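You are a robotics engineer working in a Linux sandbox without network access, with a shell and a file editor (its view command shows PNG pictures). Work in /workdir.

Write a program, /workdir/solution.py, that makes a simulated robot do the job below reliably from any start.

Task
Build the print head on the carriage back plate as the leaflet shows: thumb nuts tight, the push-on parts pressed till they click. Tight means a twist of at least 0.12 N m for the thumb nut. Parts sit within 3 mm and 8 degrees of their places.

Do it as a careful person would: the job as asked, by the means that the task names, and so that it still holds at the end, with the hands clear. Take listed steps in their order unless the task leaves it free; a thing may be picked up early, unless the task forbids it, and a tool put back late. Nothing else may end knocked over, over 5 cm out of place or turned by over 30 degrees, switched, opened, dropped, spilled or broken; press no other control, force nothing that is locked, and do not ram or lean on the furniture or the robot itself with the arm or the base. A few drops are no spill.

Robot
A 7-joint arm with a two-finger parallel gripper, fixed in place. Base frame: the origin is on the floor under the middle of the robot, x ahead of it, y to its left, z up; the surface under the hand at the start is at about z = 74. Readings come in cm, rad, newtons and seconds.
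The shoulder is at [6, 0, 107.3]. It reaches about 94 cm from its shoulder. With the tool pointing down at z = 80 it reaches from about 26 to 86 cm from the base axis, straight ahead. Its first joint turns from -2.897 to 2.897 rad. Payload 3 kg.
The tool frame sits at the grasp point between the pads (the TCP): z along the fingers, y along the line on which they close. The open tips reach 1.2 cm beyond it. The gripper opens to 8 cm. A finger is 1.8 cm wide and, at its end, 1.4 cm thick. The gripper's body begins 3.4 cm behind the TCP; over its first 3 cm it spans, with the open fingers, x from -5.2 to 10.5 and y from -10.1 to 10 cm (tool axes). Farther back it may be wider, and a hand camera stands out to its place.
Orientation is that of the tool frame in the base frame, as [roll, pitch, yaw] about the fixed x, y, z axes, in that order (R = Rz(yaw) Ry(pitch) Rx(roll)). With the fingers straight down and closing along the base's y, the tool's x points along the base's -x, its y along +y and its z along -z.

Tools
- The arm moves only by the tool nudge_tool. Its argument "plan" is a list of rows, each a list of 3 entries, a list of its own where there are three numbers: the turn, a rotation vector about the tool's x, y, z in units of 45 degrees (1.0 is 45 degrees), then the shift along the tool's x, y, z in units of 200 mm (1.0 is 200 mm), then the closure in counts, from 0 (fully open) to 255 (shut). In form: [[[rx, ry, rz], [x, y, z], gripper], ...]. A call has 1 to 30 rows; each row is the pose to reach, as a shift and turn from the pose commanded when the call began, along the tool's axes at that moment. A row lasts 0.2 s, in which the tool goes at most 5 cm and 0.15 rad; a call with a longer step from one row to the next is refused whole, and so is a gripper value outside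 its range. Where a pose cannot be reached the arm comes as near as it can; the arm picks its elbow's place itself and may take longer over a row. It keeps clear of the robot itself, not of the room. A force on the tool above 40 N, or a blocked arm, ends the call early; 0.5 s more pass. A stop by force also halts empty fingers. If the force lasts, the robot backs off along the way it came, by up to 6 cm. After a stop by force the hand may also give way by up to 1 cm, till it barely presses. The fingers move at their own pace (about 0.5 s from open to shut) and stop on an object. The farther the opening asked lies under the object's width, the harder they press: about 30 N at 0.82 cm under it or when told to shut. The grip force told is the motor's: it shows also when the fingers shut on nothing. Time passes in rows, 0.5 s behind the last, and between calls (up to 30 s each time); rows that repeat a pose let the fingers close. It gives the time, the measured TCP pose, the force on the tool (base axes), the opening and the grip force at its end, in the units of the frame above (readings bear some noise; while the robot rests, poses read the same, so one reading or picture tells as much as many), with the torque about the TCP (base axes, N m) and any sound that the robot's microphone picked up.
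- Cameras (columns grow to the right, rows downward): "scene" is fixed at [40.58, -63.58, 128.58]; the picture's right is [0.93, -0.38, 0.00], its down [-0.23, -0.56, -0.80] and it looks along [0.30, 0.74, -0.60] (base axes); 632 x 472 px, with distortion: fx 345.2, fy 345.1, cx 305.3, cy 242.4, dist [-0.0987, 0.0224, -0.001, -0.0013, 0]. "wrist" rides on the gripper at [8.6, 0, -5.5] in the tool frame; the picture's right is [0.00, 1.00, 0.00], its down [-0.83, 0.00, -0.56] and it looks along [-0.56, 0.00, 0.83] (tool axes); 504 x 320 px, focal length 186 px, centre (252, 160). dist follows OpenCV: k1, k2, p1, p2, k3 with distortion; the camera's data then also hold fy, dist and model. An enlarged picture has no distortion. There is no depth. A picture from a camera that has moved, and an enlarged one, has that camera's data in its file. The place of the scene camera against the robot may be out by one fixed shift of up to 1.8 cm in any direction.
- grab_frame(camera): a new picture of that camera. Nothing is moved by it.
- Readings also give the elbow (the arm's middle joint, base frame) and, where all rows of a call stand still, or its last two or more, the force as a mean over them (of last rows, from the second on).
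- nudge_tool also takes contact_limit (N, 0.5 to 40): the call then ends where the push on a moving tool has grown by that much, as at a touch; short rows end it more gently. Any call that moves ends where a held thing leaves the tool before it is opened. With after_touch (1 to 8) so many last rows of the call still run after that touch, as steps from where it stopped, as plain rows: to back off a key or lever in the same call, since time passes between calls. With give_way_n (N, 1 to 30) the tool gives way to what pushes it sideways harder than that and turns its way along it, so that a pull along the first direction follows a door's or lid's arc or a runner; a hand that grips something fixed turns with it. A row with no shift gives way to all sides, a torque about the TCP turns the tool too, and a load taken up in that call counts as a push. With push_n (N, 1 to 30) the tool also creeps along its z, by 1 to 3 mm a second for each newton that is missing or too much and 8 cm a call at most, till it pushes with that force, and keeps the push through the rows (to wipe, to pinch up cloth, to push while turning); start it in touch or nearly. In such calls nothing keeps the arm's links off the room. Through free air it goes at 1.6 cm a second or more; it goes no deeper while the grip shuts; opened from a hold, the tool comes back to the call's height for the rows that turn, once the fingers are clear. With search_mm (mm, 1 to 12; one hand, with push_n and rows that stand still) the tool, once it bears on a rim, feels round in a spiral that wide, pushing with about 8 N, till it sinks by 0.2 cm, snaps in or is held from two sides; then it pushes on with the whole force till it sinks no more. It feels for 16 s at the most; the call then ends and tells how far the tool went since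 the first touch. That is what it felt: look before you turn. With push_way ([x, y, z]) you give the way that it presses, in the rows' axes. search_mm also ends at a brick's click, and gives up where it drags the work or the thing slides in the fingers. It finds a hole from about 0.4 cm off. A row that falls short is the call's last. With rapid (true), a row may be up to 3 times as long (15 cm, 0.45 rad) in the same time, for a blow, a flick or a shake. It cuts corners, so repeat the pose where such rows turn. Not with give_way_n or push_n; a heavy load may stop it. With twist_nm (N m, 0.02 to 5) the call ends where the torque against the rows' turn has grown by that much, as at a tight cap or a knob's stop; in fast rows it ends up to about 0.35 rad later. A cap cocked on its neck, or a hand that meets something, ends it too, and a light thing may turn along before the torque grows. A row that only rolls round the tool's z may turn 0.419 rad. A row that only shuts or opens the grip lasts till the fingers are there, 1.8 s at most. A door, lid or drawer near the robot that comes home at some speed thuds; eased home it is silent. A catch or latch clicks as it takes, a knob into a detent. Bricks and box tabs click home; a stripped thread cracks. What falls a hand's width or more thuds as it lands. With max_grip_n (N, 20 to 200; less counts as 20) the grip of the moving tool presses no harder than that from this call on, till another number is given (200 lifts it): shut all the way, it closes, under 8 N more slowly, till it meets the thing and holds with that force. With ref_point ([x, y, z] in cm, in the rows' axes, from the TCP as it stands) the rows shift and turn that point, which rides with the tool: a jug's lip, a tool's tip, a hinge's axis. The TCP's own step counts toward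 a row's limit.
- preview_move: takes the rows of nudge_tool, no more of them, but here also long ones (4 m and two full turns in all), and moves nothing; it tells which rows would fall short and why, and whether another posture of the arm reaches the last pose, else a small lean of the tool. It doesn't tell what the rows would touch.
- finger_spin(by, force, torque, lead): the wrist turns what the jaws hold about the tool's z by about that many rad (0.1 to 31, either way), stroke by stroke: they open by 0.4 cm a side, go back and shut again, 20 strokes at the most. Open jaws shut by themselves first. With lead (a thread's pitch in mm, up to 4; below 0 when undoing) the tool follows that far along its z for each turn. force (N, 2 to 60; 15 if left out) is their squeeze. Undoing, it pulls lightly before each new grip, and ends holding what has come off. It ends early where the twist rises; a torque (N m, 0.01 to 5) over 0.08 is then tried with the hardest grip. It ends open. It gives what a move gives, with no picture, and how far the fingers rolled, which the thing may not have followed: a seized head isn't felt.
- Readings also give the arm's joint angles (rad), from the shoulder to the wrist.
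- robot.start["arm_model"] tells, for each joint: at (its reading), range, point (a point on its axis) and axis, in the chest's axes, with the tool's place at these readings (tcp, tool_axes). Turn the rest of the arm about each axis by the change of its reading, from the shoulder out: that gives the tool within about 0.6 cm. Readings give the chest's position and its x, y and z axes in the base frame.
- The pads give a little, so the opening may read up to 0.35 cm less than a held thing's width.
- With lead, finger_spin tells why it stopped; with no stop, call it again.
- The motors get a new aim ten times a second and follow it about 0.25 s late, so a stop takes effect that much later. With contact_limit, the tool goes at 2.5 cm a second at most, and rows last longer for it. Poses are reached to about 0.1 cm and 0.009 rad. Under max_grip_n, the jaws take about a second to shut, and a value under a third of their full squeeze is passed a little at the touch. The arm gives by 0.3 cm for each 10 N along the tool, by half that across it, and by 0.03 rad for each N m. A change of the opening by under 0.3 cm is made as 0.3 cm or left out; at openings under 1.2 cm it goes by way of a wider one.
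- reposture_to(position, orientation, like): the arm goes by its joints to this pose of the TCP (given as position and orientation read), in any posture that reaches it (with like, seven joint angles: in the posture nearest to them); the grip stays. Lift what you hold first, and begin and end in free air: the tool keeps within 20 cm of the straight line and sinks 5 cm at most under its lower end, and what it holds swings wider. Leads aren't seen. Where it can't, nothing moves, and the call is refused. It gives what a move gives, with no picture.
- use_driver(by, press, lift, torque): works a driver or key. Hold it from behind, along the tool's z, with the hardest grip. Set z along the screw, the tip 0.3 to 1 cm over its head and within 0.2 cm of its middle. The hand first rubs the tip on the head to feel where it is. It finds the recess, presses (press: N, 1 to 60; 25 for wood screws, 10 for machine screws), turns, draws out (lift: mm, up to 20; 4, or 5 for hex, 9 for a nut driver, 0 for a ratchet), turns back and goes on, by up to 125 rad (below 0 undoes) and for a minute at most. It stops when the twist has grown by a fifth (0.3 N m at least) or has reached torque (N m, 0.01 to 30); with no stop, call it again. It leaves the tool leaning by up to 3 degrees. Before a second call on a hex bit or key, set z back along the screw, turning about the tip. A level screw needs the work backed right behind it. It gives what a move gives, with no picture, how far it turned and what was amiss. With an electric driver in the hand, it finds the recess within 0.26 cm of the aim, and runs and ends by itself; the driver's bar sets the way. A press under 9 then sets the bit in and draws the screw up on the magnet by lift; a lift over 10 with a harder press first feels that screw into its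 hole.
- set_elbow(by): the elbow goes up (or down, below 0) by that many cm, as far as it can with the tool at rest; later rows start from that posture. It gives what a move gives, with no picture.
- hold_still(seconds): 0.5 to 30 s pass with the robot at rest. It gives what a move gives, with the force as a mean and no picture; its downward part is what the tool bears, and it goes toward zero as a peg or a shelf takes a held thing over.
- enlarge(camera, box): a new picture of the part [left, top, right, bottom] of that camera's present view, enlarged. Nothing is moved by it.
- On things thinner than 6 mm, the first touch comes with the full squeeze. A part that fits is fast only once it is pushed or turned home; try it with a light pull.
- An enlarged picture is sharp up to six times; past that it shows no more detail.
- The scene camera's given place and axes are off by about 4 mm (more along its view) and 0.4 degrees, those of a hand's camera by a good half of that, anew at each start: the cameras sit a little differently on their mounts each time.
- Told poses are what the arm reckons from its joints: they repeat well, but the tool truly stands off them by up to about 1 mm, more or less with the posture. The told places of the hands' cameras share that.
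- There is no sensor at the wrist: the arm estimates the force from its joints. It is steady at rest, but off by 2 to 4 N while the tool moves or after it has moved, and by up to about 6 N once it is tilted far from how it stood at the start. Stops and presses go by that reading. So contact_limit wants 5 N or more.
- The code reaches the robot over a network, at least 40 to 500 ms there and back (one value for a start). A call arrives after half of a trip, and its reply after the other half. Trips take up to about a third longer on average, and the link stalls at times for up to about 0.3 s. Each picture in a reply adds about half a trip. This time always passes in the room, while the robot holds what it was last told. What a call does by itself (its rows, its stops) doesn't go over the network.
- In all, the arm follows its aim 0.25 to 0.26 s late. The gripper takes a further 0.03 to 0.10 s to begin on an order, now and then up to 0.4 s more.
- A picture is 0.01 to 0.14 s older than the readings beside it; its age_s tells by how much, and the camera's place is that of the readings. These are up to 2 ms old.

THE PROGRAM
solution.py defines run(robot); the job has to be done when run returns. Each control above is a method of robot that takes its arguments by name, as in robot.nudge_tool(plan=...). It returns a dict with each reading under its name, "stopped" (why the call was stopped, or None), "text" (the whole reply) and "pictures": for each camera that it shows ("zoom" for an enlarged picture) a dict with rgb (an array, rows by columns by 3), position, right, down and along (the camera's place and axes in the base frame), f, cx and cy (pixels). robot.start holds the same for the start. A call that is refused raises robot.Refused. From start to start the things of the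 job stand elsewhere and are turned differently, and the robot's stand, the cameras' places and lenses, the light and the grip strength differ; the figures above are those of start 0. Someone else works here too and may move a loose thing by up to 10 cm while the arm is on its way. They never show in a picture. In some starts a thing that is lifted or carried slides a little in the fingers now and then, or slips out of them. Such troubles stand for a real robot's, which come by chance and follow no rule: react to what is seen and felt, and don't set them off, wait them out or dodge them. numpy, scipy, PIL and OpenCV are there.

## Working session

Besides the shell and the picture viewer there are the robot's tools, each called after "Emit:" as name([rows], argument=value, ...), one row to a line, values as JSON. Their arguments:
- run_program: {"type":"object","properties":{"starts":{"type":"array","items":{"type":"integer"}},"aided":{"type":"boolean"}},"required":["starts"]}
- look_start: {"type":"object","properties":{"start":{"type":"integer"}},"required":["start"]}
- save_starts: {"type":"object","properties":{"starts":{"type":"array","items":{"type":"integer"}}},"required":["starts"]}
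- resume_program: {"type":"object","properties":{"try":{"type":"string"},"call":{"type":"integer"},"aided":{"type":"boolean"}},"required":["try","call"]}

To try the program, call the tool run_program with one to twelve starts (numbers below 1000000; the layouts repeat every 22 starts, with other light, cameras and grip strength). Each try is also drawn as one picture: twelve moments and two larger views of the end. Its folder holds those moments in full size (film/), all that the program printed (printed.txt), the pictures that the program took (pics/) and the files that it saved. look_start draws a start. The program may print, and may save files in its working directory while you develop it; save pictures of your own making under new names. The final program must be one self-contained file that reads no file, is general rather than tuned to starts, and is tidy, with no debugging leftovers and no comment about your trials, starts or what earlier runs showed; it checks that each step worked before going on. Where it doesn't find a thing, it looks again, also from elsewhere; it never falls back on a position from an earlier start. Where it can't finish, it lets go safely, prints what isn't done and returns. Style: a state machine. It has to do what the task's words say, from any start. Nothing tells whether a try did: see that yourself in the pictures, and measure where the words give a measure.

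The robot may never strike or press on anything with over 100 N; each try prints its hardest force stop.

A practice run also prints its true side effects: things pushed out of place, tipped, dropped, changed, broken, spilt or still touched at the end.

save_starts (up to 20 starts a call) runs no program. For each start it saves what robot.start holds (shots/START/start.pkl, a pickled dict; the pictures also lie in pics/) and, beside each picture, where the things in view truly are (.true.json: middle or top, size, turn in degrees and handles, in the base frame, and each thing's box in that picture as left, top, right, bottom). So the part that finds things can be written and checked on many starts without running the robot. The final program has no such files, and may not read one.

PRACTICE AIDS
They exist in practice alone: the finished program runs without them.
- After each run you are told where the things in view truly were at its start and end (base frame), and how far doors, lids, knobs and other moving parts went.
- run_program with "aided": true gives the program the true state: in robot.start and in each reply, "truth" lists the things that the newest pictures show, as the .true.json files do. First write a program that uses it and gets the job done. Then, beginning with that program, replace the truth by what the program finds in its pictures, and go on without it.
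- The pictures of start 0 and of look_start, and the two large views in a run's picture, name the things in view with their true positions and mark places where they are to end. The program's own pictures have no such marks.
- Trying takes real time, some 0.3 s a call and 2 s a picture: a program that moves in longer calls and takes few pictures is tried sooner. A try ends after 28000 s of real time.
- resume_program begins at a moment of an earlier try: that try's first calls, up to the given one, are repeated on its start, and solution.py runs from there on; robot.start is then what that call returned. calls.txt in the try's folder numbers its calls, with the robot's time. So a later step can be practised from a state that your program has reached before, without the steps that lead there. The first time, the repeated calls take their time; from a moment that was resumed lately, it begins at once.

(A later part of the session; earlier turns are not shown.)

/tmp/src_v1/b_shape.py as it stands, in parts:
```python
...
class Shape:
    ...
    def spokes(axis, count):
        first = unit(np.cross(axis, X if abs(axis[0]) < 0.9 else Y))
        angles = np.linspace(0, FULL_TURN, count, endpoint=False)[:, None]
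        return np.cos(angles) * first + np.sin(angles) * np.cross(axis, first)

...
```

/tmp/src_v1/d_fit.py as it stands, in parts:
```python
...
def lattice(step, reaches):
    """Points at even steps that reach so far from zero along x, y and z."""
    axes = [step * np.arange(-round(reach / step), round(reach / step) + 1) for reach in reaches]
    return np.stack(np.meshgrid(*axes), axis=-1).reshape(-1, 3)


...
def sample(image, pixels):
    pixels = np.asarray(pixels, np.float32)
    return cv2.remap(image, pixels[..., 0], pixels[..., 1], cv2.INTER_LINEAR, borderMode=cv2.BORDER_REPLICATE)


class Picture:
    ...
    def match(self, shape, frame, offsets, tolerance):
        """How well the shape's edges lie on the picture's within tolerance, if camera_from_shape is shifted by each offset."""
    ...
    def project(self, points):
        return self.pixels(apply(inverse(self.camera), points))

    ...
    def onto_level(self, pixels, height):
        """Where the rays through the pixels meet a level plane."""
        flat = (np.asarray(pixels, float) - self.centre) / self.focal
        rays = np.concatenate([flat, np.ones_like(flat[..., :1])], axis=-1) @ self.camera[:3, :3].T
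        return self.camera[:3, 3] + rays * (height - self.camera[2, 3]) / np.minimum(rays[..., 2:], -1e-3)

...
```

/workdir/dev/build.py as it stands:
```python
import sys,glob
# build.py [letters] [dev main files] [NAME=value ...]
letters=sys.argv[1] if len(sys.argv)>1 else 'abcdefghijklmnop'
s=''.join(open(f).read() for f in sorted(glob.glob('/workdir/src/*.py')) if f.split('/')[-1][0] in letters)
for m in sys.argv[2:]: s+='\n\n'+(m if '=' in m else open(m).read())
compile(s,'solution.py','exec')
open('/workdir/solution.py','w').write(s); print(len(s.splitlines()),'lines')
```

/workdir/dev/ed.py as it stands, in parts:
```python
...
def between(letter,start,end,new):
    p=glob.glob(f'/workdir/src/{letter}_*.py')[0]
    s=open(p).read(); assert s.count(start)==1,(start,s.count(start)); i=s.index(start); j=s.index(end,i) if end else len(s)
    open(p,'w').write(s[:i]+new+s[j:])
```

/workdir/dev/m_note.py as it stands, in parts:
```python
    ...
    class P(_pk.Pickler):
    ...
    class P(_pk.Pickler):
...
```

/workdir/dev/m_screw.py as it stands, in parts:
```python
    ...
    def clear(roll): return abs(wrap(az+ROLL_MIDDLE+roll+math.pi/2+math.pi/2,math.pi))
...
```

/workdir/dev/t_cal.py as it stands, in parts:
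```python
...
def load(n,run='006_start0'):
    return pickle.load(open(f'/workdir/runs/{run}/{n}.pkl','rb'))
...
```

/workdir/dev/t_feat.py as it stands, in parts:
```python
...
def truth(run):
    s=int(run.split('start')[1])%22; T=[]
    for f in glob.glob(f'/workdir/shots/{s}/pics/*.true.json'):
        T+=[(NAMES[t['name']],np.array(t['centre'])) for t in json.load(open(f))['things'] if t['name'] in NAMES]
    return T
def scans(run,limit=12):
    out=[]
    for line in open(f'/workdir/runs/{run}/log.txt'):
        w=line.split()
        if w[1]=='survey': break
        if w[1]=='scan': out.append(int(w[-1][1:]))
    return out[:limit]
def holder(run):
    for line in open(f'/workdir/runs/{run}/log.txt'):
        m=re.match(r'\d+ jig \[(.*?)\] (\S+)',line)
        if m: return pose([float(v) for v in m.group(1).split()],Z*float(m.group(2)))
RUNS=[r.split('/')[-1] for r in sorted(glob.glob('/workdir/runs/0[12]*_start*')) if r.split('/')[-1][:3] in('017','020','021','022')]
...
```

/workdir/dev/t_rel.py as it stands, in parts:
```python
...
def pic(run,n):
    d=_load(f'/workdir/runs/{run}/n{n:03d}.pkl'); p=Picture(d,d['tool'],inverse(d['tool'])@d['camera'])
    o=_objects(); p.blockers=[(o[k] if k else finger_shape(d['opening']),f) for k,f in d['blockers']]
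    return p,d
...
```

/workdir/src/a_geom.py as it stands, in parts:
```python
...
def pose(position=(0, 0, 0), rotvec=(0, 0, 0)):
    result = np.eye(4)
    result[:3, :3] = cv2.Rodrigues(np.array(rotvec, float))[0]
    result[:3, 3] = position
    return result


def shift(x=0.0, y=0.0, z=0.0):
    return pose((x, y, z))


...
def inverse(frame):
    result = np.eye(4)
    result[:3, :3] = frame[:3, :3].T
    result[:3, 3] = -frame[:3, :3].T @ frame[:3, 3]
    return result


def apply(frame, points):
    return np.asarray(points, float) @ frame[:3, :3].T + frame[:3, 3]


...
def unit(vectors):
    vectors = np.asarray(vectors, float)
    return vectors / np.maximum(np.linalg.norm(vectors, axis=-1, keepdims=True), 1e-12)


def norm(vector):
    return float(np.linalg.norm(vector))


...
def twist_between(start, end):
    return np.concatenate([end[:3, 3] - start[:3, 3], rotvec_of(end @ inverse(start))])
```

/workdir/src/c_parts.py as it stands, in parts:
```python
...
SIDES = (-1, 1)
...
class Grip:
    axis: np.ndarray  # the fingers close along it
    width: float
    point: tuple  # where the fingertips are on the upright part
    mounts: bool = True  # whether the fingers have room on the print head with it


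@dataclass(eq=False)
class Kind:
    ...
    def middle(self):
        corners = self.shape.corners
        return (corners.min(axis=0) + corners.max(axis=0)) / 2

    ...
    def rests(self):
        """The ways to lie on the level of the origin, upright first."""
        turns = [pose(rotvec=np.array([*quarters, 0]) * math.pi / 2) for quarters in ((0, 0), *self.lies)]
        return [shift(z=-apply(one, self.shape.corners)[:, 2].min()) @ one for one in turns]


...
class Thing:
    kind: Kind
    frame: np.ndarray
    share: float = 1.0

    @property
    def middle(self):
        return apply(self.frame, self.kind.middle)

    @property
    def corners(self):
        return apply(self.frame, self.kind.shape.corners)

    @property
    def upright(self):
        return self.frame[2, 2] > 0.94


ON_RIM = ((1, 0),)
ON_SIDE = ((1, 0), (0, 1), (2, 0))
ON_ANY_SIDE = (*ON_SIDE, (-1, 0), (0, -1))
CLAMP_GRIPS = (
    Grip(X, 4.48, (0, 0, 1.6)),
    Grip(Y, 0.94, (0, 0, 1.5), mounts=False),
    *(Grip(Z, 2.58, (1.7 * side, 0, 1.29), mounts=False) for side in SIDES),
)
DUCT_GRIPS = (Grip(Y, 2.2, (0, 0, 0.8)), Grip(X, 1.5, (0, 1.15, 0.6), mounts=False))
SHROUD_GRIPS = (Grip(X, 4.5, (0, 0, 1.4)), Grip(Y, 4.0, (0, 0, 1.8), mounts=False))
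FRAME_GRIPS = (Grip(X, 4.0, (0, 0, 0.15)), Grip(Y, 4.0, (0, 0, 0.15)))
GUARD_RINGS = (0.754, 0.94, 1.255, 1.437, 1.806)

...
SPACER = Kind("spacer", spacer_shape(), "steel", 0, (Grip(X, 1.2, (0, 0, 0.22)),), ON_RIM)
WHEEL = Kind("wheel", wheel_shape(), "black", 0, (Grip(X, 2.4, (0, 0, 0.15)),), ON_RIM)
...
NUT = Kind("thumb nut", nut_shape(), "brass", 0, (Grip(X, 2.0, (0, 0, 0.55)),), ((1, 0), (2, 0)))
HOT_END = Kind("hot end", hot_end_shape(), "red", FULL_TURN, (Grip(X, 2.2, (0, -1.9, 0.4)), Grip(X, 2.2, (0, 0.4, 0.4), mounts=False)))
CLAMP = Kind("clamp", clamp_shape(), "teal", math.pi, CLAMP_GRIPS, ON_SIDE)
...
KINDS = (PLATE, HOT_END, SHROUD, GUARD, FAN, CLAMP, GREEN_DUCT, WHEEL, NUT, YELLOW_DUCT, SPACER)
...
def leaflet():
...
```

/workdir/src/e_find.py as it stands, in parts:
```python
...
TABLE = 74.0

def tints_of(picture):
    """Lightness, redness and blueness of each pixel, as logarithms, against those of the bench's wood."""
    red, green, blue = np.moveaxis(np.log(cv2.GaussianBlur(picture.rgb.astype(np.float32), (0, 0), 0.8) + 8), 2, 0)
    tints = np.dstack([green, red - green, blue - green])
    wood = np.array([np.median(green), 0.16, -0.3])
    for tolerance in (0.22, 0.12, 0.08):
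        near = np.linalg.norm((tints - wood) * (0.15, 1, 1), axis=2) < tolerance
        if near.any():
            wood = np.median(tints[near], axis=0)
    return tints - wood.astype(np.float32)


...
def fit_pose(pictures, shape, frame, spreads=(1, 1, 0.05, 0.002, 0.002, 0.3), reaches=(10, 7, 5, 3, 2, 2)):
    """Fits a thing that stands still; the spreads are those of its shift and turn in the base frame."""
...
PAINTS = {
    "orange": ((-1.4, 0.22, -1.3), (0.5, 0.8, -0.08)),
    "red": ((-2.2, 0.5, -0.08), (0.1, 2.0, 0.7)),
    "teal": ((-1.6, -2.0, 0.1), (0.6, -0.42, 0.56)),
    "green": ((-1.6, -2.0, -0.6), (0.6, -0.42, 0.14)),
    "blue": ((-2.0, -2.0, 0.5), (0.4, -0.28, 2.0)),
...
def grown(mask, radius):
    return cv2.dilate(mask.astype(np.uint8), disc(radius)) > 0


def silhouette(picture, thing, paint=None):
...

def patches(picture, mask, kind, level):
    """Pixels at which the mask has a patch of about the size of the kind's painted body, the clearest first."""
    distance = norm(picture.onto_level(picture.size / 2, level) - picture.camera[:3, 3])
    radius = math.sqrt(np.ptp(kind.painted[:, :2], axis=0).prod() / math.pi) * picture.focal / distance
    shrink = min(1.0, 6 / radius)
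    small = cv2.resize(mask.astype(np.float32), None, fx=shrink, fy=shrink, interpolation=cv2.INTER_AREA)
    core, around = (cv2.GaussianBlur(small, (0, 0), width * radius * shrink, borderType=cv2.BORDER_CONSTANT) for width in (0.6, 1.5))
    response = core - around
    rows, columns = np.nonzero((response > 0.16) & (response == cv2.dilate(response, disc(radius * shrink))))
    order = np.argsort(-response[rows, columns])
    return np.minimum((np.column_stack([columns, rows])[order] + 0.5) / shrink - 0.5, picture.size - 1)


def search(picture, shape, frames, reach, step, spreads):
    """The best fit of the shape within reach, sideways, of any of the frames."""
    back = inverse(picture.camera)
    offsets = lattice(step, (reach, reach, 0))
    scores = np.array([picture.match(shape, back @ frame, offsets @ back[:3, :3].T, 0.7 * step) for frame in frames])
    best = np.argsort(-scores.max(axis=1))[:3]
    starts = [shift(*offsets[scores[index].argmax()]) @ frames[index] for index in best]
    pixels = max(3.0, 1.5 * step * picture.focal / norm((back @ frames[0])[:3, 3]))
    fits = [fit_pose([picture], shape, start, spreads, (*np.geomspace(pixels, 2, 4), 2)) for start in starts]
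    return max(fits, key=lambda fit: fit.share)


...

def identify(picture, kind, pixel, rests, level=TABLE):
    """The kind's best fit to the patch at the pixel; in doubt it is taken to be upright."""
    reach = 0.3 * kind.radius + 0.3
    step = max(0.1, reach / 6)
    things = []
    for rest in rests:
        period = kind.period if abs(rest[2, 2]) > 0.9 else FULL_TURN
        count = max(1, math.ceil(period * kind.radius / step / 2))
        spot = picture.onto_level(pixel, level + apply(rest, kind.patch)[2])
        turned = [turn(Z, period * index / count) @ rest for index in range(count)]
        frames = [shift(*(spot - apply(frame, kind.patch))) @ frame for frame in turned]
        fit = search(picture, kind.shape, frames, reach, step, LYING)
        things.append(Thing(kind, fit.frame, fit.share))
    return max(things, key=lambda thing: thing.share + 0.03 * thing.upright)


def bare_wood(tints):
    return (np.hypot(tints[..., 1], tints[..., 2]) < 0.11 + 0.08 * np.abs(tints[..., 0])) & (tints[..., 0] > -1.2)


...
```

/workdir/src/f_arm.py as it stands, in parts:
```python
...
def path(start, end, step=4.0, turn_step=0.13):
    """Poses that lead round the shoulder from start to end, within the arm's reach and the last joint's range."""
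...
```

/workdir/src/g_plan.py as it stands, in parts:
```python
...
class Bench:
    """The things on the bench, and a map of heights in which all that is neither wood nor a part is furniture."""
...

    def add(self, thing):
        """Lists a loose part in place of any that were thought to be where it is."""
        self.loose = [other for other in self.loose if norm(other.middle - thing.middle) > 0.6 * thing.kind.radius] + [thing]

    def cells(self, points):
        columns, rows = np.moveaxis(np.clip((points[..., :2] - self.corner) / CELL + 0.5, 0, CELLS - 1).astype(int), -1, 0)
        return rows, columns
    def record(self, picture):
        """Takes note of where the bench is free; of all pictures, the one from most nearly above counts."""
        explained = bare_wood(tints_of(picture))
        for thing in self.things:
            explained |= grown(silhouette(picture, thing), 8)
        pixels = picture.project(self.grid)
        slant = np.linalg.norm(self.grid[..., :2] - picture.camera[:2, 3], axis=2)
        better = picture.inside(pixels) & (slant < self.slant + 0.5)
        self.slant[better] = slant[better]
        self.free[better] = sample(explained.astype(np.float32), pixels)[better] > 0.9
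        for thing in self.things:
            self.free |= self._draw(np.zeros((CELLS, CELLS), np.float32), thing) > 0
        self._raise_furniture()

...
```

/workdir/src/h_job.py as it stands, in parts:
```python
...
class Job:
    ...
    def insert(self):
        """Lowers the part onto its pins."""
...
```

```bash
cd /workdir && cat src/a_geom.py src/b_shape.py && cat dev/ed.py && python3 - <<'E'
import json
for t in json.load(open('shots/10/pics/000_scene.true.json'))['things']+json.load(open('shots/12/pics/000_wrist.true.json'))['things']:
    if 'cover' in t['name'] or 'leaflet' in t['name']: print(t)
E
grep -l "fan cover" shots/*/pics/*.true.json | head -3
```

```text
import math
from dataclasses import dataclass, replace
from functools import cache, cached_property
from itertools import combinations, product

import cv2
import numpy as np
from scipy import ndimage
from scipy.spatial import ConvexHull
from scipy.spatial.transform import Rotation

# ----------------------------------------------------------------------------------------------
# Rigid poses as 4 x 4 matrices; lengths in cm, angles in rad
# ----------------------------------------------------------------------------------------------

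X, Y, Z = np.eye(3)
FULL_TURN = 2 * math.pi


def pose(position=(0, 0, 0), rotvec=(0, 0, 0)):
    result = np.eye(4)
    result[:3, :3] = cv2.Rodrigues(np.array(rotvec, float))[0]
    result[:3, 3] = position
    return result


def shift(x=0.0, y=0.0, z=0.0):
    return pose((x, y, z))


def turn(axis, angle):
    return pose(rotvec=axis * angle)


def inverse(frame):
    result = np.eye(4)
    result[:3, :3] = frame[:3, :3].T
    result[:3, 3] = -frame[:3, :3].T @ frame[:3, 3]
    return result


def apply(frame, points):
    return np.asarray(points, float) @ frame[:3, :3].T + frame[:3, 3]


def rotvec_of(frame):
    return Rotation.from_matrix(frame[:3, :3]).as_rotvec()


def yaw_of(frame):
    return math.atan2(frame[1, 0], frame[0, 0])


def wrap(angle, period=FULL_TURN):
    return (angle + period / 2) % period - period / 2


def unit(vectors):
    vectors = np.asarray(vectors, float)
    return vectors / np.maximum(np.linalg.norm(vectors, axis=-1, keepdims=True), 1e-12)


def norm(vector):
    return float(np.linalg.norm(vector))


def nudged(frame, twist):
    """The frame shifted by twist[:3] and turned about its own origin by twist[3:], both in the parent's axes."""
    result = pose(rotvec=twist[3:]) @ frame
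    result[:3, 3] = frame[:3, 3] + twist[:3]
    return result


def level_change(start, end):
    """The shift along the bench and the turn about z that lead from one pose to nearly the other."""
    x, y, _, _, _, angle = twist_between(start, end)
    return pose(start[:3, 3] + (x, y, 0), Z * angle) @ shift(*-start[:3, 3])


def direction(heading):
    return np.array([math.cos(heading), math.sin(heading), 0])


def twist_between(start, end):
    return np.concatenate([end[:3, 3] - start[:3, 3], rotvec_of(end @ inverse(start))])


# ----------------------------------------------------------------------------------------------
# Shapes: convex solids that hide things, and the edges by which a part is found in a picture
# ----------------------------------------------------------------------------------------------


class Shape:
    def __init__(self, spacing=0.12, margin=0.03):
        self.spacing = spacing
        self.margin = margin
        self.solids = []
        self.barrels = []
        self.points = np.zeros((0, 3))
        self.tangents = np.zeros((0, 3))

    def _add_edge(self, points, tangents):
        self.points = np.vstack([self.points, points])
        self.tangents = np.vstack([self.tangents, np.broadcast_to(tangents, points.shape)])

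    def _along(self, start, end):
        count = max(2, round(norm(np.subtract(end, start)) / self.spacing))
        return np.linspace(start, end, count + 2)[1:-1]

    def line(self, start, end):
        self._add_edge(self._along(start, end), unit(np.subtract(end, start)))

    def outline(self, corners):
        for start, end in zip(corners, np.roll(corners, -1, axis=0)):
            self.line(start, end)

    @staticmethod
    def spokes(axis, count):
        first = unit(np.cross(axis, X if abs(axis[0]) < 0.9 else Y))
        angles = np.linspace(0, FULL_TURN, count, endpoint=False)[:, None]
        return np.cos(angles) * first + np.sin(angles) * np.cross(axis, first)

    def circle(self, centre, radius, axis=Z):
        spokes = self.spokes(axis, max(20, round(FULL_TURN * radius / self.spacing)))
        self._add_edge(centre + radius * spokes, np.cross(axis, spokes))

    def solid(self, corners, paint=None):
        corners = np.array(corners, float)
        planes = np.unique(ConvexHull(corners).equations.round(6), axis=0)
        self.solids.append((corners, planes, paint))

    def prism(self, lower, upper, paint=None, edges=True):
        self.solid(np.vstack([lower, upper]), paint)
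        if edges:
            self.outline(np.array(lower, float))
            self.outline(np.array(upper, float))
            for start, end in zip(lower, upper):
                self.line(start, end)

    def box(self, xs, ys, zs, paint=None, edges=True):
        self.prism(rectangle(xs, ys, zs[0]), rectangle(xs, ys, zs[1]), paint, edges)

    def barrel(self, start, end, radius, paint=None, end_radius=None, rims=(True, True), sides=True):
        """A cylinder or a cone."""
        start, end = np.array(start, float), np.array(end, float)
        end_radius = radius if end_radius is None else end_radius
        axis = unit(end - start)
        spokes = self.spokes(axis, 16)
        self.solid(np.vstack([start + radius * spokes, end + end_radius * spokes]), paint)
        for wanted, centre, size in zip(rims, (start, end), (radius, end_radius)):
            if wanted:
                self.circle(centre, size, axis)
        if sides:
            self.barrels.append((start, end, radius, end_radius))

    def pin(self, foot, height, radius, tip_radius, taper):
        shoulder, tip = np.add(foot, Z * (height - taper)), np.add(foot, Z * height)
        self.barrel(foot, shoulder, radius, rims=(True, False))
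        self.barrel(shoulder, tip, radius, end_radius=tip_radius, rims=(False, True), sides=False)

    def arch(self, outer, inner, depth, underside, top):
        """The edges of two legs under a bridge; the widths and the depth are taken from the middle."""
        half = [(inner, underside), (inner, 0), (outer, 0), (outer, top)]
        section = half + [(-x, z) for x, z in reversed(half)]
        for y in span(depth):
            self.outline(np.array([(x, y, z) for x, z in section]))
        for x, z in section:
            self.line((x, -depth, z), (x, depth, z))

    def edges_from(self, eye):
        """Points and tangents of the fixed edges and of the barrels' outlines, seen from a point."""
        points, tangents = [self.points], [self.tangents]
        for start, end, radius, end_radius in self.barrels:
            axis, length = unit(end - start), norm(end - start)
            height = (eye - start) @ axis
            outward = eye - start - height * axis
            cosine = (radius + (end_radius - radius) * height / length) / max(norm(outward), 1e-9)
            if abs(cosine) < 0.9:
                for side in (-1, 1):
                    spoke = cosine * unit(outward) + side * math.sqrt(1 - cosine**2) * np.cross(axis, unit(outward))
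                    foot, head = start + radius * spoke, end + end_radius * spoke
                    points.append(self._along(foot, head))
                    tangents.append(np.broadcast_to(unit(head - foot), points[-1].shape))
        return np.vstack(points), np.vstack(tangents)

    def hides(self, points, eye, margin=-0.015):
        """Which of the points are out of sight from the eye."""
        hidden = np.zeros(len(points), bool)
        for _, planes, _ in self.solids:
            at_point = points @ planes[:, :3].T + planes[:, 3] - margin
            rate = (planes[:, :3] @ eye + planes[:, 3] - margin) - at_point
            crossing = -at_point / np.where(np.abs(rate) < 1e-9, 1e-9, rate)
            enters = np.where(rate <= -1e-9, crossing, 0).max(axis=1).clip(min=0)
            leaves = np.where(rate > -1e-9, crossing, 1).min(axis=1).clip(max=1)
            hidden |= enters < leaves
        return hidden

    @property
    def corners(self):
        return np.vstack([corners for corners, _, _ in self.solids])


def rectangle(xs, ys, z):
    return np.array([(xs[0], ys[0], z), (xs[1], ys[0], z), (xs[1], ys[1], z), (xs[0], ys[1], z)], float)


def span(half, middle=0.0):
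    return middle - half, middle + half

import glob
def sub(letter,a,b):
    p=glob.glob(f'/workdir/src/{letter}_*.py')[0] if len(letter)==1 else letter
    s=open(p).read(); assert s.count(a)==1,(p,a,s.count(a)); open(p,'w').write(s.replace(a,b))
def between(letter,start,end,new):
    p=glob.glob(f'/workdir/src/{letter}_*.py')[0]
    s=open(p).read(); assert s.count(start)==1,(start,s.count(start)); i=s.index(start); j=s.index(end,i) if end else len(s)
    open(p,'w').write(s[:i]+new+s[j:])
```

```bash
cd /workdir && cp -r src /tmp/src_v4 && python3 - <<'E'
import sys; sys.path.insert(0,'dev'); from ed import *
# ---- parts
sub('c','''    mounts: bool = True  # whether the fingers have room on the print head with it
''','''    mounts: bool = True  # whether the fingers have room on the print head with it
    skew: float = 0.2  # how far askew the fingers may meet the part and still turn it square
''')
sub('c','''    frame: np.ndarray
    share: float = 1.0
''','''    frame: np.ndarray
    share: float = 1.0  # how much of its edges was seen
    merit: float = math.inf  # how well it looked like its kind in all
''')
sub('c','''        return self.frame[2, 2] > 0.94
''','''        return self.frame[2, 2] > 0.94

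    @property
    def up(self):
        """The most nearly vertical of the axes along which the part can lie."""
        own = self.frame[:3, :3].T
        axes = own if self.kind.period else (own[2], unit(Z - own[2] * own[2, 2]))
        return max((side * axis for axis in axes for side in SIDES), key=lambda axis: axis[2])

    @property
    def tilt(self):
        """The turn about its middle by which the part is off the level."""
        return pose(self.middle, unit(np.cross(Z, self.up)) * math.acos(min(self.up[2], 1))) @ shift(*-self.middle)
''')
sub('c','''    *(Grip(Z, 2.58, (1.7 * side, 0, 1.29), mounts=False) for side in SIDES),''','''    *(Grip(Z, 2.58, (1.7 * side, 0, 1.29), mounts=False, skew=0.36) for side in SIDES),''')
sub('c','''Grip(Y, 0.94, (0, 0, 1.5), mounts=False),''','''Grip(Y, 0.94, (0, 0, 1.5), mounts=False, skew=0.7),''')
sub('c','''SHROUD_GRIPS = (Grip(X, 4.5, (0, 0, 1.4)), Grip(Y, 4.0, (0, 0, 1.8), mounts=False))
FRAME_GRIPS = (Grip(X, 4.0, (0, 0, 0.15)), Grip(Y, 4.0, (0, 0, 0.15)))
''','''SHROUD_GRIPS = (Grip(X, 4.5, (0, 0, 1.4), skew=0.36), Grip(Y, 4.0, (0, 0, 1.8), mounts=False, skew=0.36))
FRAME_GRIPS = tuple(Grip(axis, 4.0, (0, 0, 0.15), skew=0.36) for axis in (X, Y))
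HOT_END_GRIPS = (Grip(X, 2.2, (0, -1.9, 0.4), skew=0.9), Grip(X, 2.2, (0, 0.4, 0.4), mounts=False, skew=0.9))
''')
sub('c','''(Grip(X, 2.2, (0, -1.9, 0.4)), Grip(X, 2.2, (0, 0.4, 0.4), mounts=False)))''','''HOT_END_GRIPS)''')
# ---- finding
between('e','def patches(picture','def search(picture','''def covered(picture, things, paint=None):
    """Where the things show in the picture, or their pieces that have the paint."""
    mask = np.zeros(picture.size[::-1], bool)
    for thing in things:
        mask |= silhouette(picture, thing, paint)
    return grown(mask, 3)


def painted(picture, paint):
    low, high = PAINTS[paint]
    tints = tints_of(picture)
    return ((tints > low) & (tints < high)).all(axis=2)


def patch_map(picture, mask, kind):
    """How clearly the mask has a patch of about the size of the kind's painted body at each pixel, and its radius."""
    distance = norm(picture.onto_level(picture.size / 2, TABLE) - picture.camera[:3, 3])
    radius = math.sqrt(np.ptp(kind.painted[:, :2], axis=0).prod() / math.pi) * picture.focal / distance
    shrink = min(1.0, 6 / radius)
    small = cv2.resize(mask.astype(np.float32), None, fx=shrink, fy=shrink, interpolation=cv2.INTER_AREA)
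    core, around = (cv2.GaussianBlur(small, (0, 0), width * radius * shrink, borderType=cv2.BORDER_CONSTANT) for width in (0.6, 1.5))
    return cv2.resize(core - around, mask.shape[::-1], interpolation=cv2.INTER_CUBIC), radius


def peaks(values, reach, least):
    """The indices of the values that are the largest within reach, the highest first."""
    found = np.argwhere((values > least) & (values == ndimage.maximum_filter(values, 2 * round(reach) + 1)))
    return found[np.argsort(-values[tuple(found.T)])]


''')
sub('e','''def identify(picture, kind, pixel, rests, level=TABLE):''','''def identify(picture, kind, pixel, rests):''')
sub('e','''picture.onto_level(pixel, level + apply(''','''picture.onto_level(pixel, TABLE + apply(''')
sub('e','''def tints_of(picture):''','''@lru_cache(maxsize=4)
def tints_of(picture):''')
sub('a','cache, cached_property','cache, cached_property, lru_cache')
between('e','def bare_wood(tints)',None,'''def bare_wood(picture):
    tints = tints_of(picture)
    return (np.hypot(tints[..., 1], tints[..., 2]) < 0.11 + 0.08 * np.abs(tints[..., 0])) & (tints[..., 0] > -1.2)


SURE = 1.9  # the merit above which a sighting needs no second one


def merit_of(picture, thing, paint, clear):
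    """How well edges, paint and clear surroundings bear a sighting out; zero if one of them does not."""
    body, whole = silhouette(picture, thing, thing.kind.paint), silhouette(picture, thing)
    scale = picture.focal / norm(thing.middle - picture.camera[:3, 3])
    ring = grown(whole, 0.7 * scale) & ~grown(whole, 0.25 * scale)
    if thing.share < 0.56 or picture.inside(picture.project(thing.corners), 2).mean() < 0.7:
        return 0.0
    if paint[body].mean() < 0.25 or paint[ring].mean() > 0.2 or clear[ring].mean() < 0.5:
        return 0.0
    return thing.share + min(paint[body].mean(), 0.4) * 2 + 0.4 * clear[ring].mean()


def detect(picture, known=(), tumbled=()):
    """The parts on the bench besides the known ones, and the doubtful ones; tumbled kinds may lie in any way."""
    wood, taken = bare_wood(picture), covered(picture, known)
    sightings = []
    for kind in KINDS:
        paint = painted(picture, kind.paint) & ~taken
        clearness, radius = patch_map(picture, ndimage.binary_fill_holes(paint) & ~taken, kind)
        for row, column in peaks(clearness, 0.8 * radius, 0.16):
            around = picture.onto_level((column, row), TABLE + 1) + (kind.radius + 0.6) * Shape.spokes(Z, 24)
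            if taken[row, column] or sample((wood | taken).astype(np.float32), picture.project(around)[None]).mean() < 0.4:
                continue
            thing = identify(picture, kind, (column, row), kind.rests if kind in tumbled else kind.rests[:1])
            thing.merit = merit_of(picture, thing, paint, wood | taken)
            sightings.append(thing)
            if thing.merit > SURE:
                taken = taken | covered(picture, [thing])
    found = []
    for thing in sorted(sightings, key=lambda thing: -thing.merit):
        if thing.merit > 0 and covered(picture, found)[silhouette(picture, thing)].mean() < 0.4:
            found.append(thing)
    return found, [thing for thing in sightings if thing not in found]


def likely_places(pictures, kind, known, middle):
    """Points, at any height, where the pictures agree on a patch of the kind's paint that no known thing explains."""
    step = 0.3
    axes = [middle[0] + np.arange(-16, 16, step), middle[1] + np.arange(-16, 16, step), TABLE + np.arange(0.3, 11, step)]
    points = np.stack(np.meshgrid(*axes, indexing="ij"), axis=-1)
    total, count = np.zeros(points.shape[:3]), np.zeros(points.shape[:3])
    for picture in pictures:
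        paint = ndimage.binary_fill_holes(painted(picture, kind.paint)) & ~covered(picture, known, kind.paint)
        pixels = picture.project(points.reshape(-1, len(axes[2]), 3))
        inside = picture.inside(pixels).reshape(total.shape)
        total += inside * np.sqrt(sample(patch_map(picture, paint, kind)[0], pixels).clip(min=0)).reshape(total.shape)
        count += inside
    return [points[tuple(index)] for index in peaks(total / (count + 1), kind.radius / step, 0.17)]


def fit_anyhow(pictures, kind, place, attitude):
    """The kind's best fit at the place in any pose that is not too far from the attitude of the given frame."""
    step = min(0.5, 1.2 / kind.radius)
    turns = [rotvec for rotvec in lattice(step, [5 * step] * 3) if norm(rotvec) < 5.2 * step]
    reach = 0.15 * kind.radius + 0.3
    offsets = lattice(reach / 2, [reach] * 3)
    backs = [inverse(picture.camera) for picture in pictures]
    blockers = [picture.blockers for picture in pictures]
    starts = []
    for picture in pictures:
        picture.blockers = []
    for rotvec in turns:
        frame = pose(rotvec=rotvec) @ attitude
        frame = shift(*(place - apply(frame, kind.patch))) @ frame
        scores = sum(picture.match(kind.shape, back @ frame, offsets @ back[:3, :3].T, 0.4 * reach) for picture, back in zip(pictures, backs))
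        starts.append((scores.max() - 0.01 * norm(rotvec), shift(*offsets[scores.argmax()]) @ frame))
    for picture, own in zip(pictures, blockers):
        picture.blockers = own
    starts = sorted(starts, key=lambda start: -start[0])[:20]
    fits = [fit_pose(pictures, kind.shape, frame, (0.5, 0.5, 0.5, 0.3, 0.3, 0.3), (14, 11, 8, 6, 4, 3, 2, 2)) for _, frame in starts]
    fit = max(fits, key=lambda fit: fit.share * (sum(fit.counts) > 60) - 0.01 * norm(twist_between(attitude, fit.frame)[3:]))
    return Thing(kind, fit.frame, fit.share)
''')
sub('g','bare_wood(tints_of(picture))','bare_wood(picture)')
E
cat > dev/t_det2.py <<'E'
exec(open('/workdir/dev/t_feat.py').read().split("def features")[0])
def survey(run):
    T=truth(run); b=Bench(holder(run))
    for n in scans(run):
        p,d=pic(run,n); p.blockers=[]
        found,h=detect(p,[t for t in b.things if t.merit>SURE],{CLAMP})
        for t in found:
            if all(t.merit>o.merit for o in b.loose if norm(o.middle-t.middle)<0.6*max(t.kind.radius,o.kind.radius)): b.add(t)
    want={k:sum(s.kind is k for s in leaflet()) for k in KINDS}
    msg=[f"{k.name}{sum(t.kind is k for t in b.loose)-n:+d}" for k,n in want.items() if sum(t.kind is k for t in b.loose)!=n]
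    off=[(n,round(min([norm((t.middle-c)[:2]) for t in b.loose if t.kind.name==n] or [99]),1)) for n,c in T]
    return f"{run} {msg} off {sorted({o for o in off if o[1]>0.45})} doubtful {[(t.kind.name,round(t.merit,2)) for t in b.loose if t.merit<SURE]}"
from multiprocessing import Pool
import __main__; __main__.survey=survey; survey.__module__='__main__'
with Pool(2) as P: print('\n'.join(P.map(survey,RUNS,1)))
E
python3 dev/build.py abcdefgh dev/m_note.py && time OMP_NUM_THREADS=1 python3 dev/t_det2.py
```

```text
2183 lines
017_start0 [] off [] doubtful []
017_start1 [] off [] doubtful []
017_start3 ['wheel-1', 'spacer+1'] off [('wheel', 4.8)] doubtful []
017_start4 [] off [] doubtful [('hot end', np.float64(1.9))]
017_start6 ['wheel-2', 'spacer+2'] off [('wheel', 17.2), ('wheel', 21.7)] doubtful [('spacer', np.float64(1.86))]
017_start9 ['spacer+1'] off [('clamp', 0.6)] doubtful [('hot end', np.float64(1.89)), ('clamp', np.float64(1.78))]
020_start10 ['wheel-2', 'thumb nut+1', 'spacer+3'] off [('clamp', 0.5), ('wheel', 7.4), ('wheel', 27.6)] doubtful [('clamp', np.float64(1.75)), ('hot end', np.float64(1.78))]
020_start11 ['wheel-1', 'spacer+1'] off [('wheel', 20.8)] doubtful [('shroud', np.float64(1.9))]
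020_start2 [] off [] doubtful []
020_start5 ['wheel-1', 'thumb nut+1', 'spacer+1'] off [('wheel', 15.1)] doubtful []
020_start7 ['wheel-1', 'thumb nut+1', 'spacer+1'] off [('wheel', 9.8)] doubtful [('wheel', np.float64(1.89)), ('hot end', np.float64(1.88)), ('spacer', np.float64(1.9)), ('thumb nut', np.float64(1.87))]
020_start8 [] off [] doubtful []
021_start10 ['wheel-1', 'spacer+1'] off [('wheel', 7.5)] doubtful [('clamp', np.float64(1.75)), ('hot end', np.float64(1.8))]
021_start12 ['wheel-1', 'spacer+1'] off [('clamp', 0.5), ('wheel', 25.0)] doubtful [('spacer', np.float64(1.88)), ('clamp', np.float64(1.73))]
021_start13 [] off [] doubtful [('hot end', np.float64(1.88))]
021_start14 ['spacer+1'] off [] doubtful [('spacer', np.float64(1.87)), ('spacer', np.float64(1.8))]
021_start5 ['thumb nut+1'] off [] doubtful [('thumb nut', np.float64(1.87))]
021_start9 [] off [('clamp', 0.6)] doubtful [('clamp', np.float64(1.76))]
022_start15 [] off [] doubtful [('hot end', np.float64(1.88))]
022_start16 ['wheel-1', 'spacer+1'] off [('wheel', 9.5)] doubtful [('spacer', np.float64(1.88)), ('spacer', np.float64(1.84))]
022_start17 [] off [] doubtful []
022_start18 [] off [] doubtful [('hot end', np.float64(1.76))]
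022_start19 ['spacer+1'] off [] doubtful [('spacer', np.float64(1.78)), ('spacer', np.float64(1.85))]
real	2m7.462s
user	3m11.221s
sys	0m1.302s
```

```bash
cd /workdir && cat > /tmp/t.py <<'E'
exec(open('/workdir/dev/t_feat.py').read().split("def features")[0])
ims=[]
for run in('020_start10','020_start5','021_start14','022_start19'):
    T=truth(run); b=Bench(holder(run))
    for n in scans(run):
        p,d=pic(run,n); p.blockers=[]
        found,h=detect(p,[t for t in b.things if t.merit>SURE],{CLAMP})
        for t in found:
            if all(t.merit>o.merit for o in b.loose if norm(o.middle-t.middle)<0.6*max(t.kind.radius,o.kind.radius)):
                b.add(t); near=min(T,key=lambda x:norm((x[1]-t.middle)[:2]))
                if t.kind in(SPACER,NUT) and (near[0]!=t.kind.name or norm((near[1]-t.middle)[:2])>1):
                    c=p.project(t.middle).round().astype(int); im=np.pad(p.rgb[...,::-1],((40,40),(40,40),(0,0)))[c[1]:c[1]+80,c[0]:c[0]+80]
                    print(len(ims),run,n,t.kind.name,t.middle,round(t.share,2),round(t.merit,2),near[0],round(norm((near[1]-t.middle)[:2]),1),[(o.kind.name,round(o.share,2),round(o.merit,2)) for o in h if norm(o.middle-t.middle)<2]); ims.append(cv2.resize(im,None,fx=2,fy=2))
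while len(ims)%7: ims.append(ims[0]*0)
cv2.imwrite('/tmp/m.png',np.vstack([np.hstack(ims[i:i+7]) for i in range(0,len(ims),7)]))
E
python3 /tmp/t.py
```

```text
0 020_start10 1 spacer [ 6.67 44.02 74.5 ] 0.89 1.99 wheel 0.1 [('guard', 0.32, 0.0), ('wheel', 0.66, np.float64(1.78))]
1 020_start10 1 spacer [ 7.54 51.74 74.5 ] 0.74 1.87 wheel 0.4 [('wheel', 0.63, np.float64(1.7))]
2 020_start10 6 spacer [-4.88 76.15 74.5 ] 0.88 1.95 wheel 0.2 [('wheel', 0.76, np.float64(1.88))]
3 020_start10 7 spacer [-5.53 75.86 74.5 ] 0.78 1.91 wheel 0.6 []
4 020_start5 0 spacer [49.77 24.92 74.5 ] 0.81 1.9 wheel 0.4 [('wheel', 0.7, np.float64(1.9))]
5 020_start5 1 spacer [50.31  8.19 74.5 ] 0.79 1.88 wheel 0.4 [('wheel', 0.73, np.float64(1.84))]
6 020_start5 3 thumb nut [ 70.69 -19.75  74.65] 0.63 1.63 clamp 10.1 [('yellow duct', 0.72, 0.0)]
7 020_start5 4 spacer [66.22 17.76 74.5 ] 0.82 2.02 wheel 6.9 []
8 020_start5 6 spacer [81.33 30.69 74.5 ] 0.78 1.98 hot end 11.2 []
9 021_start14 2 spacer [53.26 -6.63 74.5 ] 0.63 1.66 hot end 0.9 [('hot end', 0.32, 0.0)]
10 021_start14 8 spacer [74.53  6.77 74.5 ] 0.75 1.95 wheel 5.8 []
```

View /tmp/m.png

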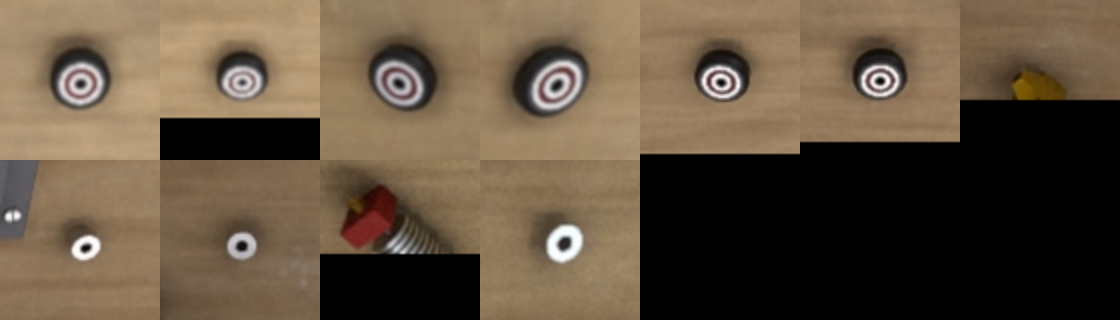

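```bash
cd /workdir && python3 - <<'E'
import sys; sys.path.insert(0,'dev'); from ed import *
sub('c','''    merit: float = math.inf  # how well it looked like its kind in all
''','''    merit: float = math.inf  # how well it looked like its kind in all
    sure: bool = True
''')
between('e','SURE = 1.9','def detect(','''def judge(picture, thing, paint, clear):
    """Weighs a sighting by its edges, its paint and its clear surroundings; a large part beats what shows within it."""
    kind = thing.kind
    scale = picture.focal / norm(thing.middle - picture.camera[:3, 3])
    seen = picture.inside(picture.project(thing.corners), 0.4 * scale).mean()
    thing.merit, thing.sure = 0.0, False
    if thing.share > 0.56 and seen >= (0.7 if kind.radius > 4 else 1):
        whole = silhouette(picture, thing)
        ring = grown(whole, 0.6 * scale) & ~grown(whole, 0.2 * scale)
        inside, outside, around = paint[silhouette(picture, thing, kind.paint)].mean(), paint[ring].mean(), clear[ring].mean()
        if inside > 0.25 and outside < 0.25 and around > 0.5:
            thing.merit = thing.share + min(inside, 0.4) + around + 0.5 * math.log(kind.radius)
            thing.sure = thing.share > 0.65 and inside > 0.4 and around > 0.92


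''')
sub('e','''            thing.merit = merit_of(picture, thing, paint, wood | taken)
            sightings.append(thing)
            if thing.merit > SURE:
''','''            judge(picture, thing, paint, wood | taken)
            sightings.append(thing)
            if thing.sure:
''')
sub('g','''    def add(self, thing):
        """Lists a loose part in place of any that were thought to be where it is."""
        self.loose = [other for other in self.loose if norm(other.middle - thing.middle) > 0.6 * thing.kind.radius] + [thing]
''','''    def add(self, thing):
        """Lists a loose part in place of any that were thought to be where it is, unless they were seen better."""
        rivals = [other for other in self.loose if other.overlaps(thing)]
        if thing.merit == math.inf or all(other.merit < thing.merit for other in rivals):
            self.loose = [other for other in self.loose if other not in rivals] + [thing]
''')
sub('c','''    @property
    def up(self):''','''    def overlaps(self, other):
        large, small = sorted((self, other), key=lambda thing: -thing.kind.radius)
        corners = large.kind.shape.corners
        return bool(np.all(np.abs(apply(inverse(large.frame), small.middle) - large.kind.middle) < np.ptp(corners, axis=0) / 2 + 0.2))

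    @property
    def up(self):''')
s=open('dev/t_det2.py').read()
s=s.replace("t.merit>SURE","t.sure").replace("t.merit<SURE","not t.sure and t.kind is not WHEEL").replace("round(t.merit,2)","round(float(t.share),2)").replace("            if all(t.merit>o.merit for o in b.loose if norm(o.middle-t.middle)<0.6*max(t.kind.radius,o.kind.radius)): b.add(t)","            b.add(t)")
open('dev/t_det2.py','w').write(s)
E
python3 dev/build.py abcdefgh dev/m_note.py && time OMP_NUM_THREADS=1 python3 dev/t_det2.py
```

```text
2191 lines
017_start0 ['fan-1'] off [('fan', 99)] doubtful []
017_start1 ['shroud-1'] off [('shroud', 99)] doubtful []
017_start3 ['clamp-1'] off [('clamp', 99)] doubtful []
017_start4 [] off [] doubtful []
017_start6 [] off [] doubtful []
017_start9 [] off [('clamp', 0.6)] doubtful [('clamp', 0.62)]
020_start10 ['shroud-1'] off [('clamp', 0.5)] doubtful [('clamp', 0.62), ('hot end', 0.58)]
020_start11 [] off [] doubtful []
020_start2 [] off [('clamp', 2.2)] doubtful [('clamp', 0.57)]
020_start5 [] off [] doubtful []
020_start7 [] off [] doubtful []
020_start8 ['shroud-1'] off [] doubtful []
021_start10 ['shroud-1'] off [] doubtful [('clamp', 0.62), ('hot end', 0.6)]
021_start12 [] off [('clamp', 0.5)] doubtful [('clamp', 0.59)]
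021_start13 ['hot end-1', 'shroud-1'] off [('hot end', 99), ('shroud', 99)] doubtful []
021_start14 ['spacer-1'] off [('spacer', 31.4)] doubtful []
021_start5 [] off [] doubtful []
021_start9 [] off [('clamp', 0.6)] doubtful [('clamp', 0.6)]
022_start15 ['shroud-1'] off [('shroud', 99)] doubtful []
022_start16 ['clamp-1'] off [('clamp', 99)] doubtful [('spacer', 0.64)]
022_start17 [] off [] doubtful []
022_start18 [] off [('clamp', 1.8)] doubtful [('hot end', 0.56), ('clamp', 0.62)]
022_start19 [] off [('spacer', 0.5)] doubtful [('spacer', 0.65)]
real	2m9.017s
user	3m23.167s
sys	0m0.923s
```

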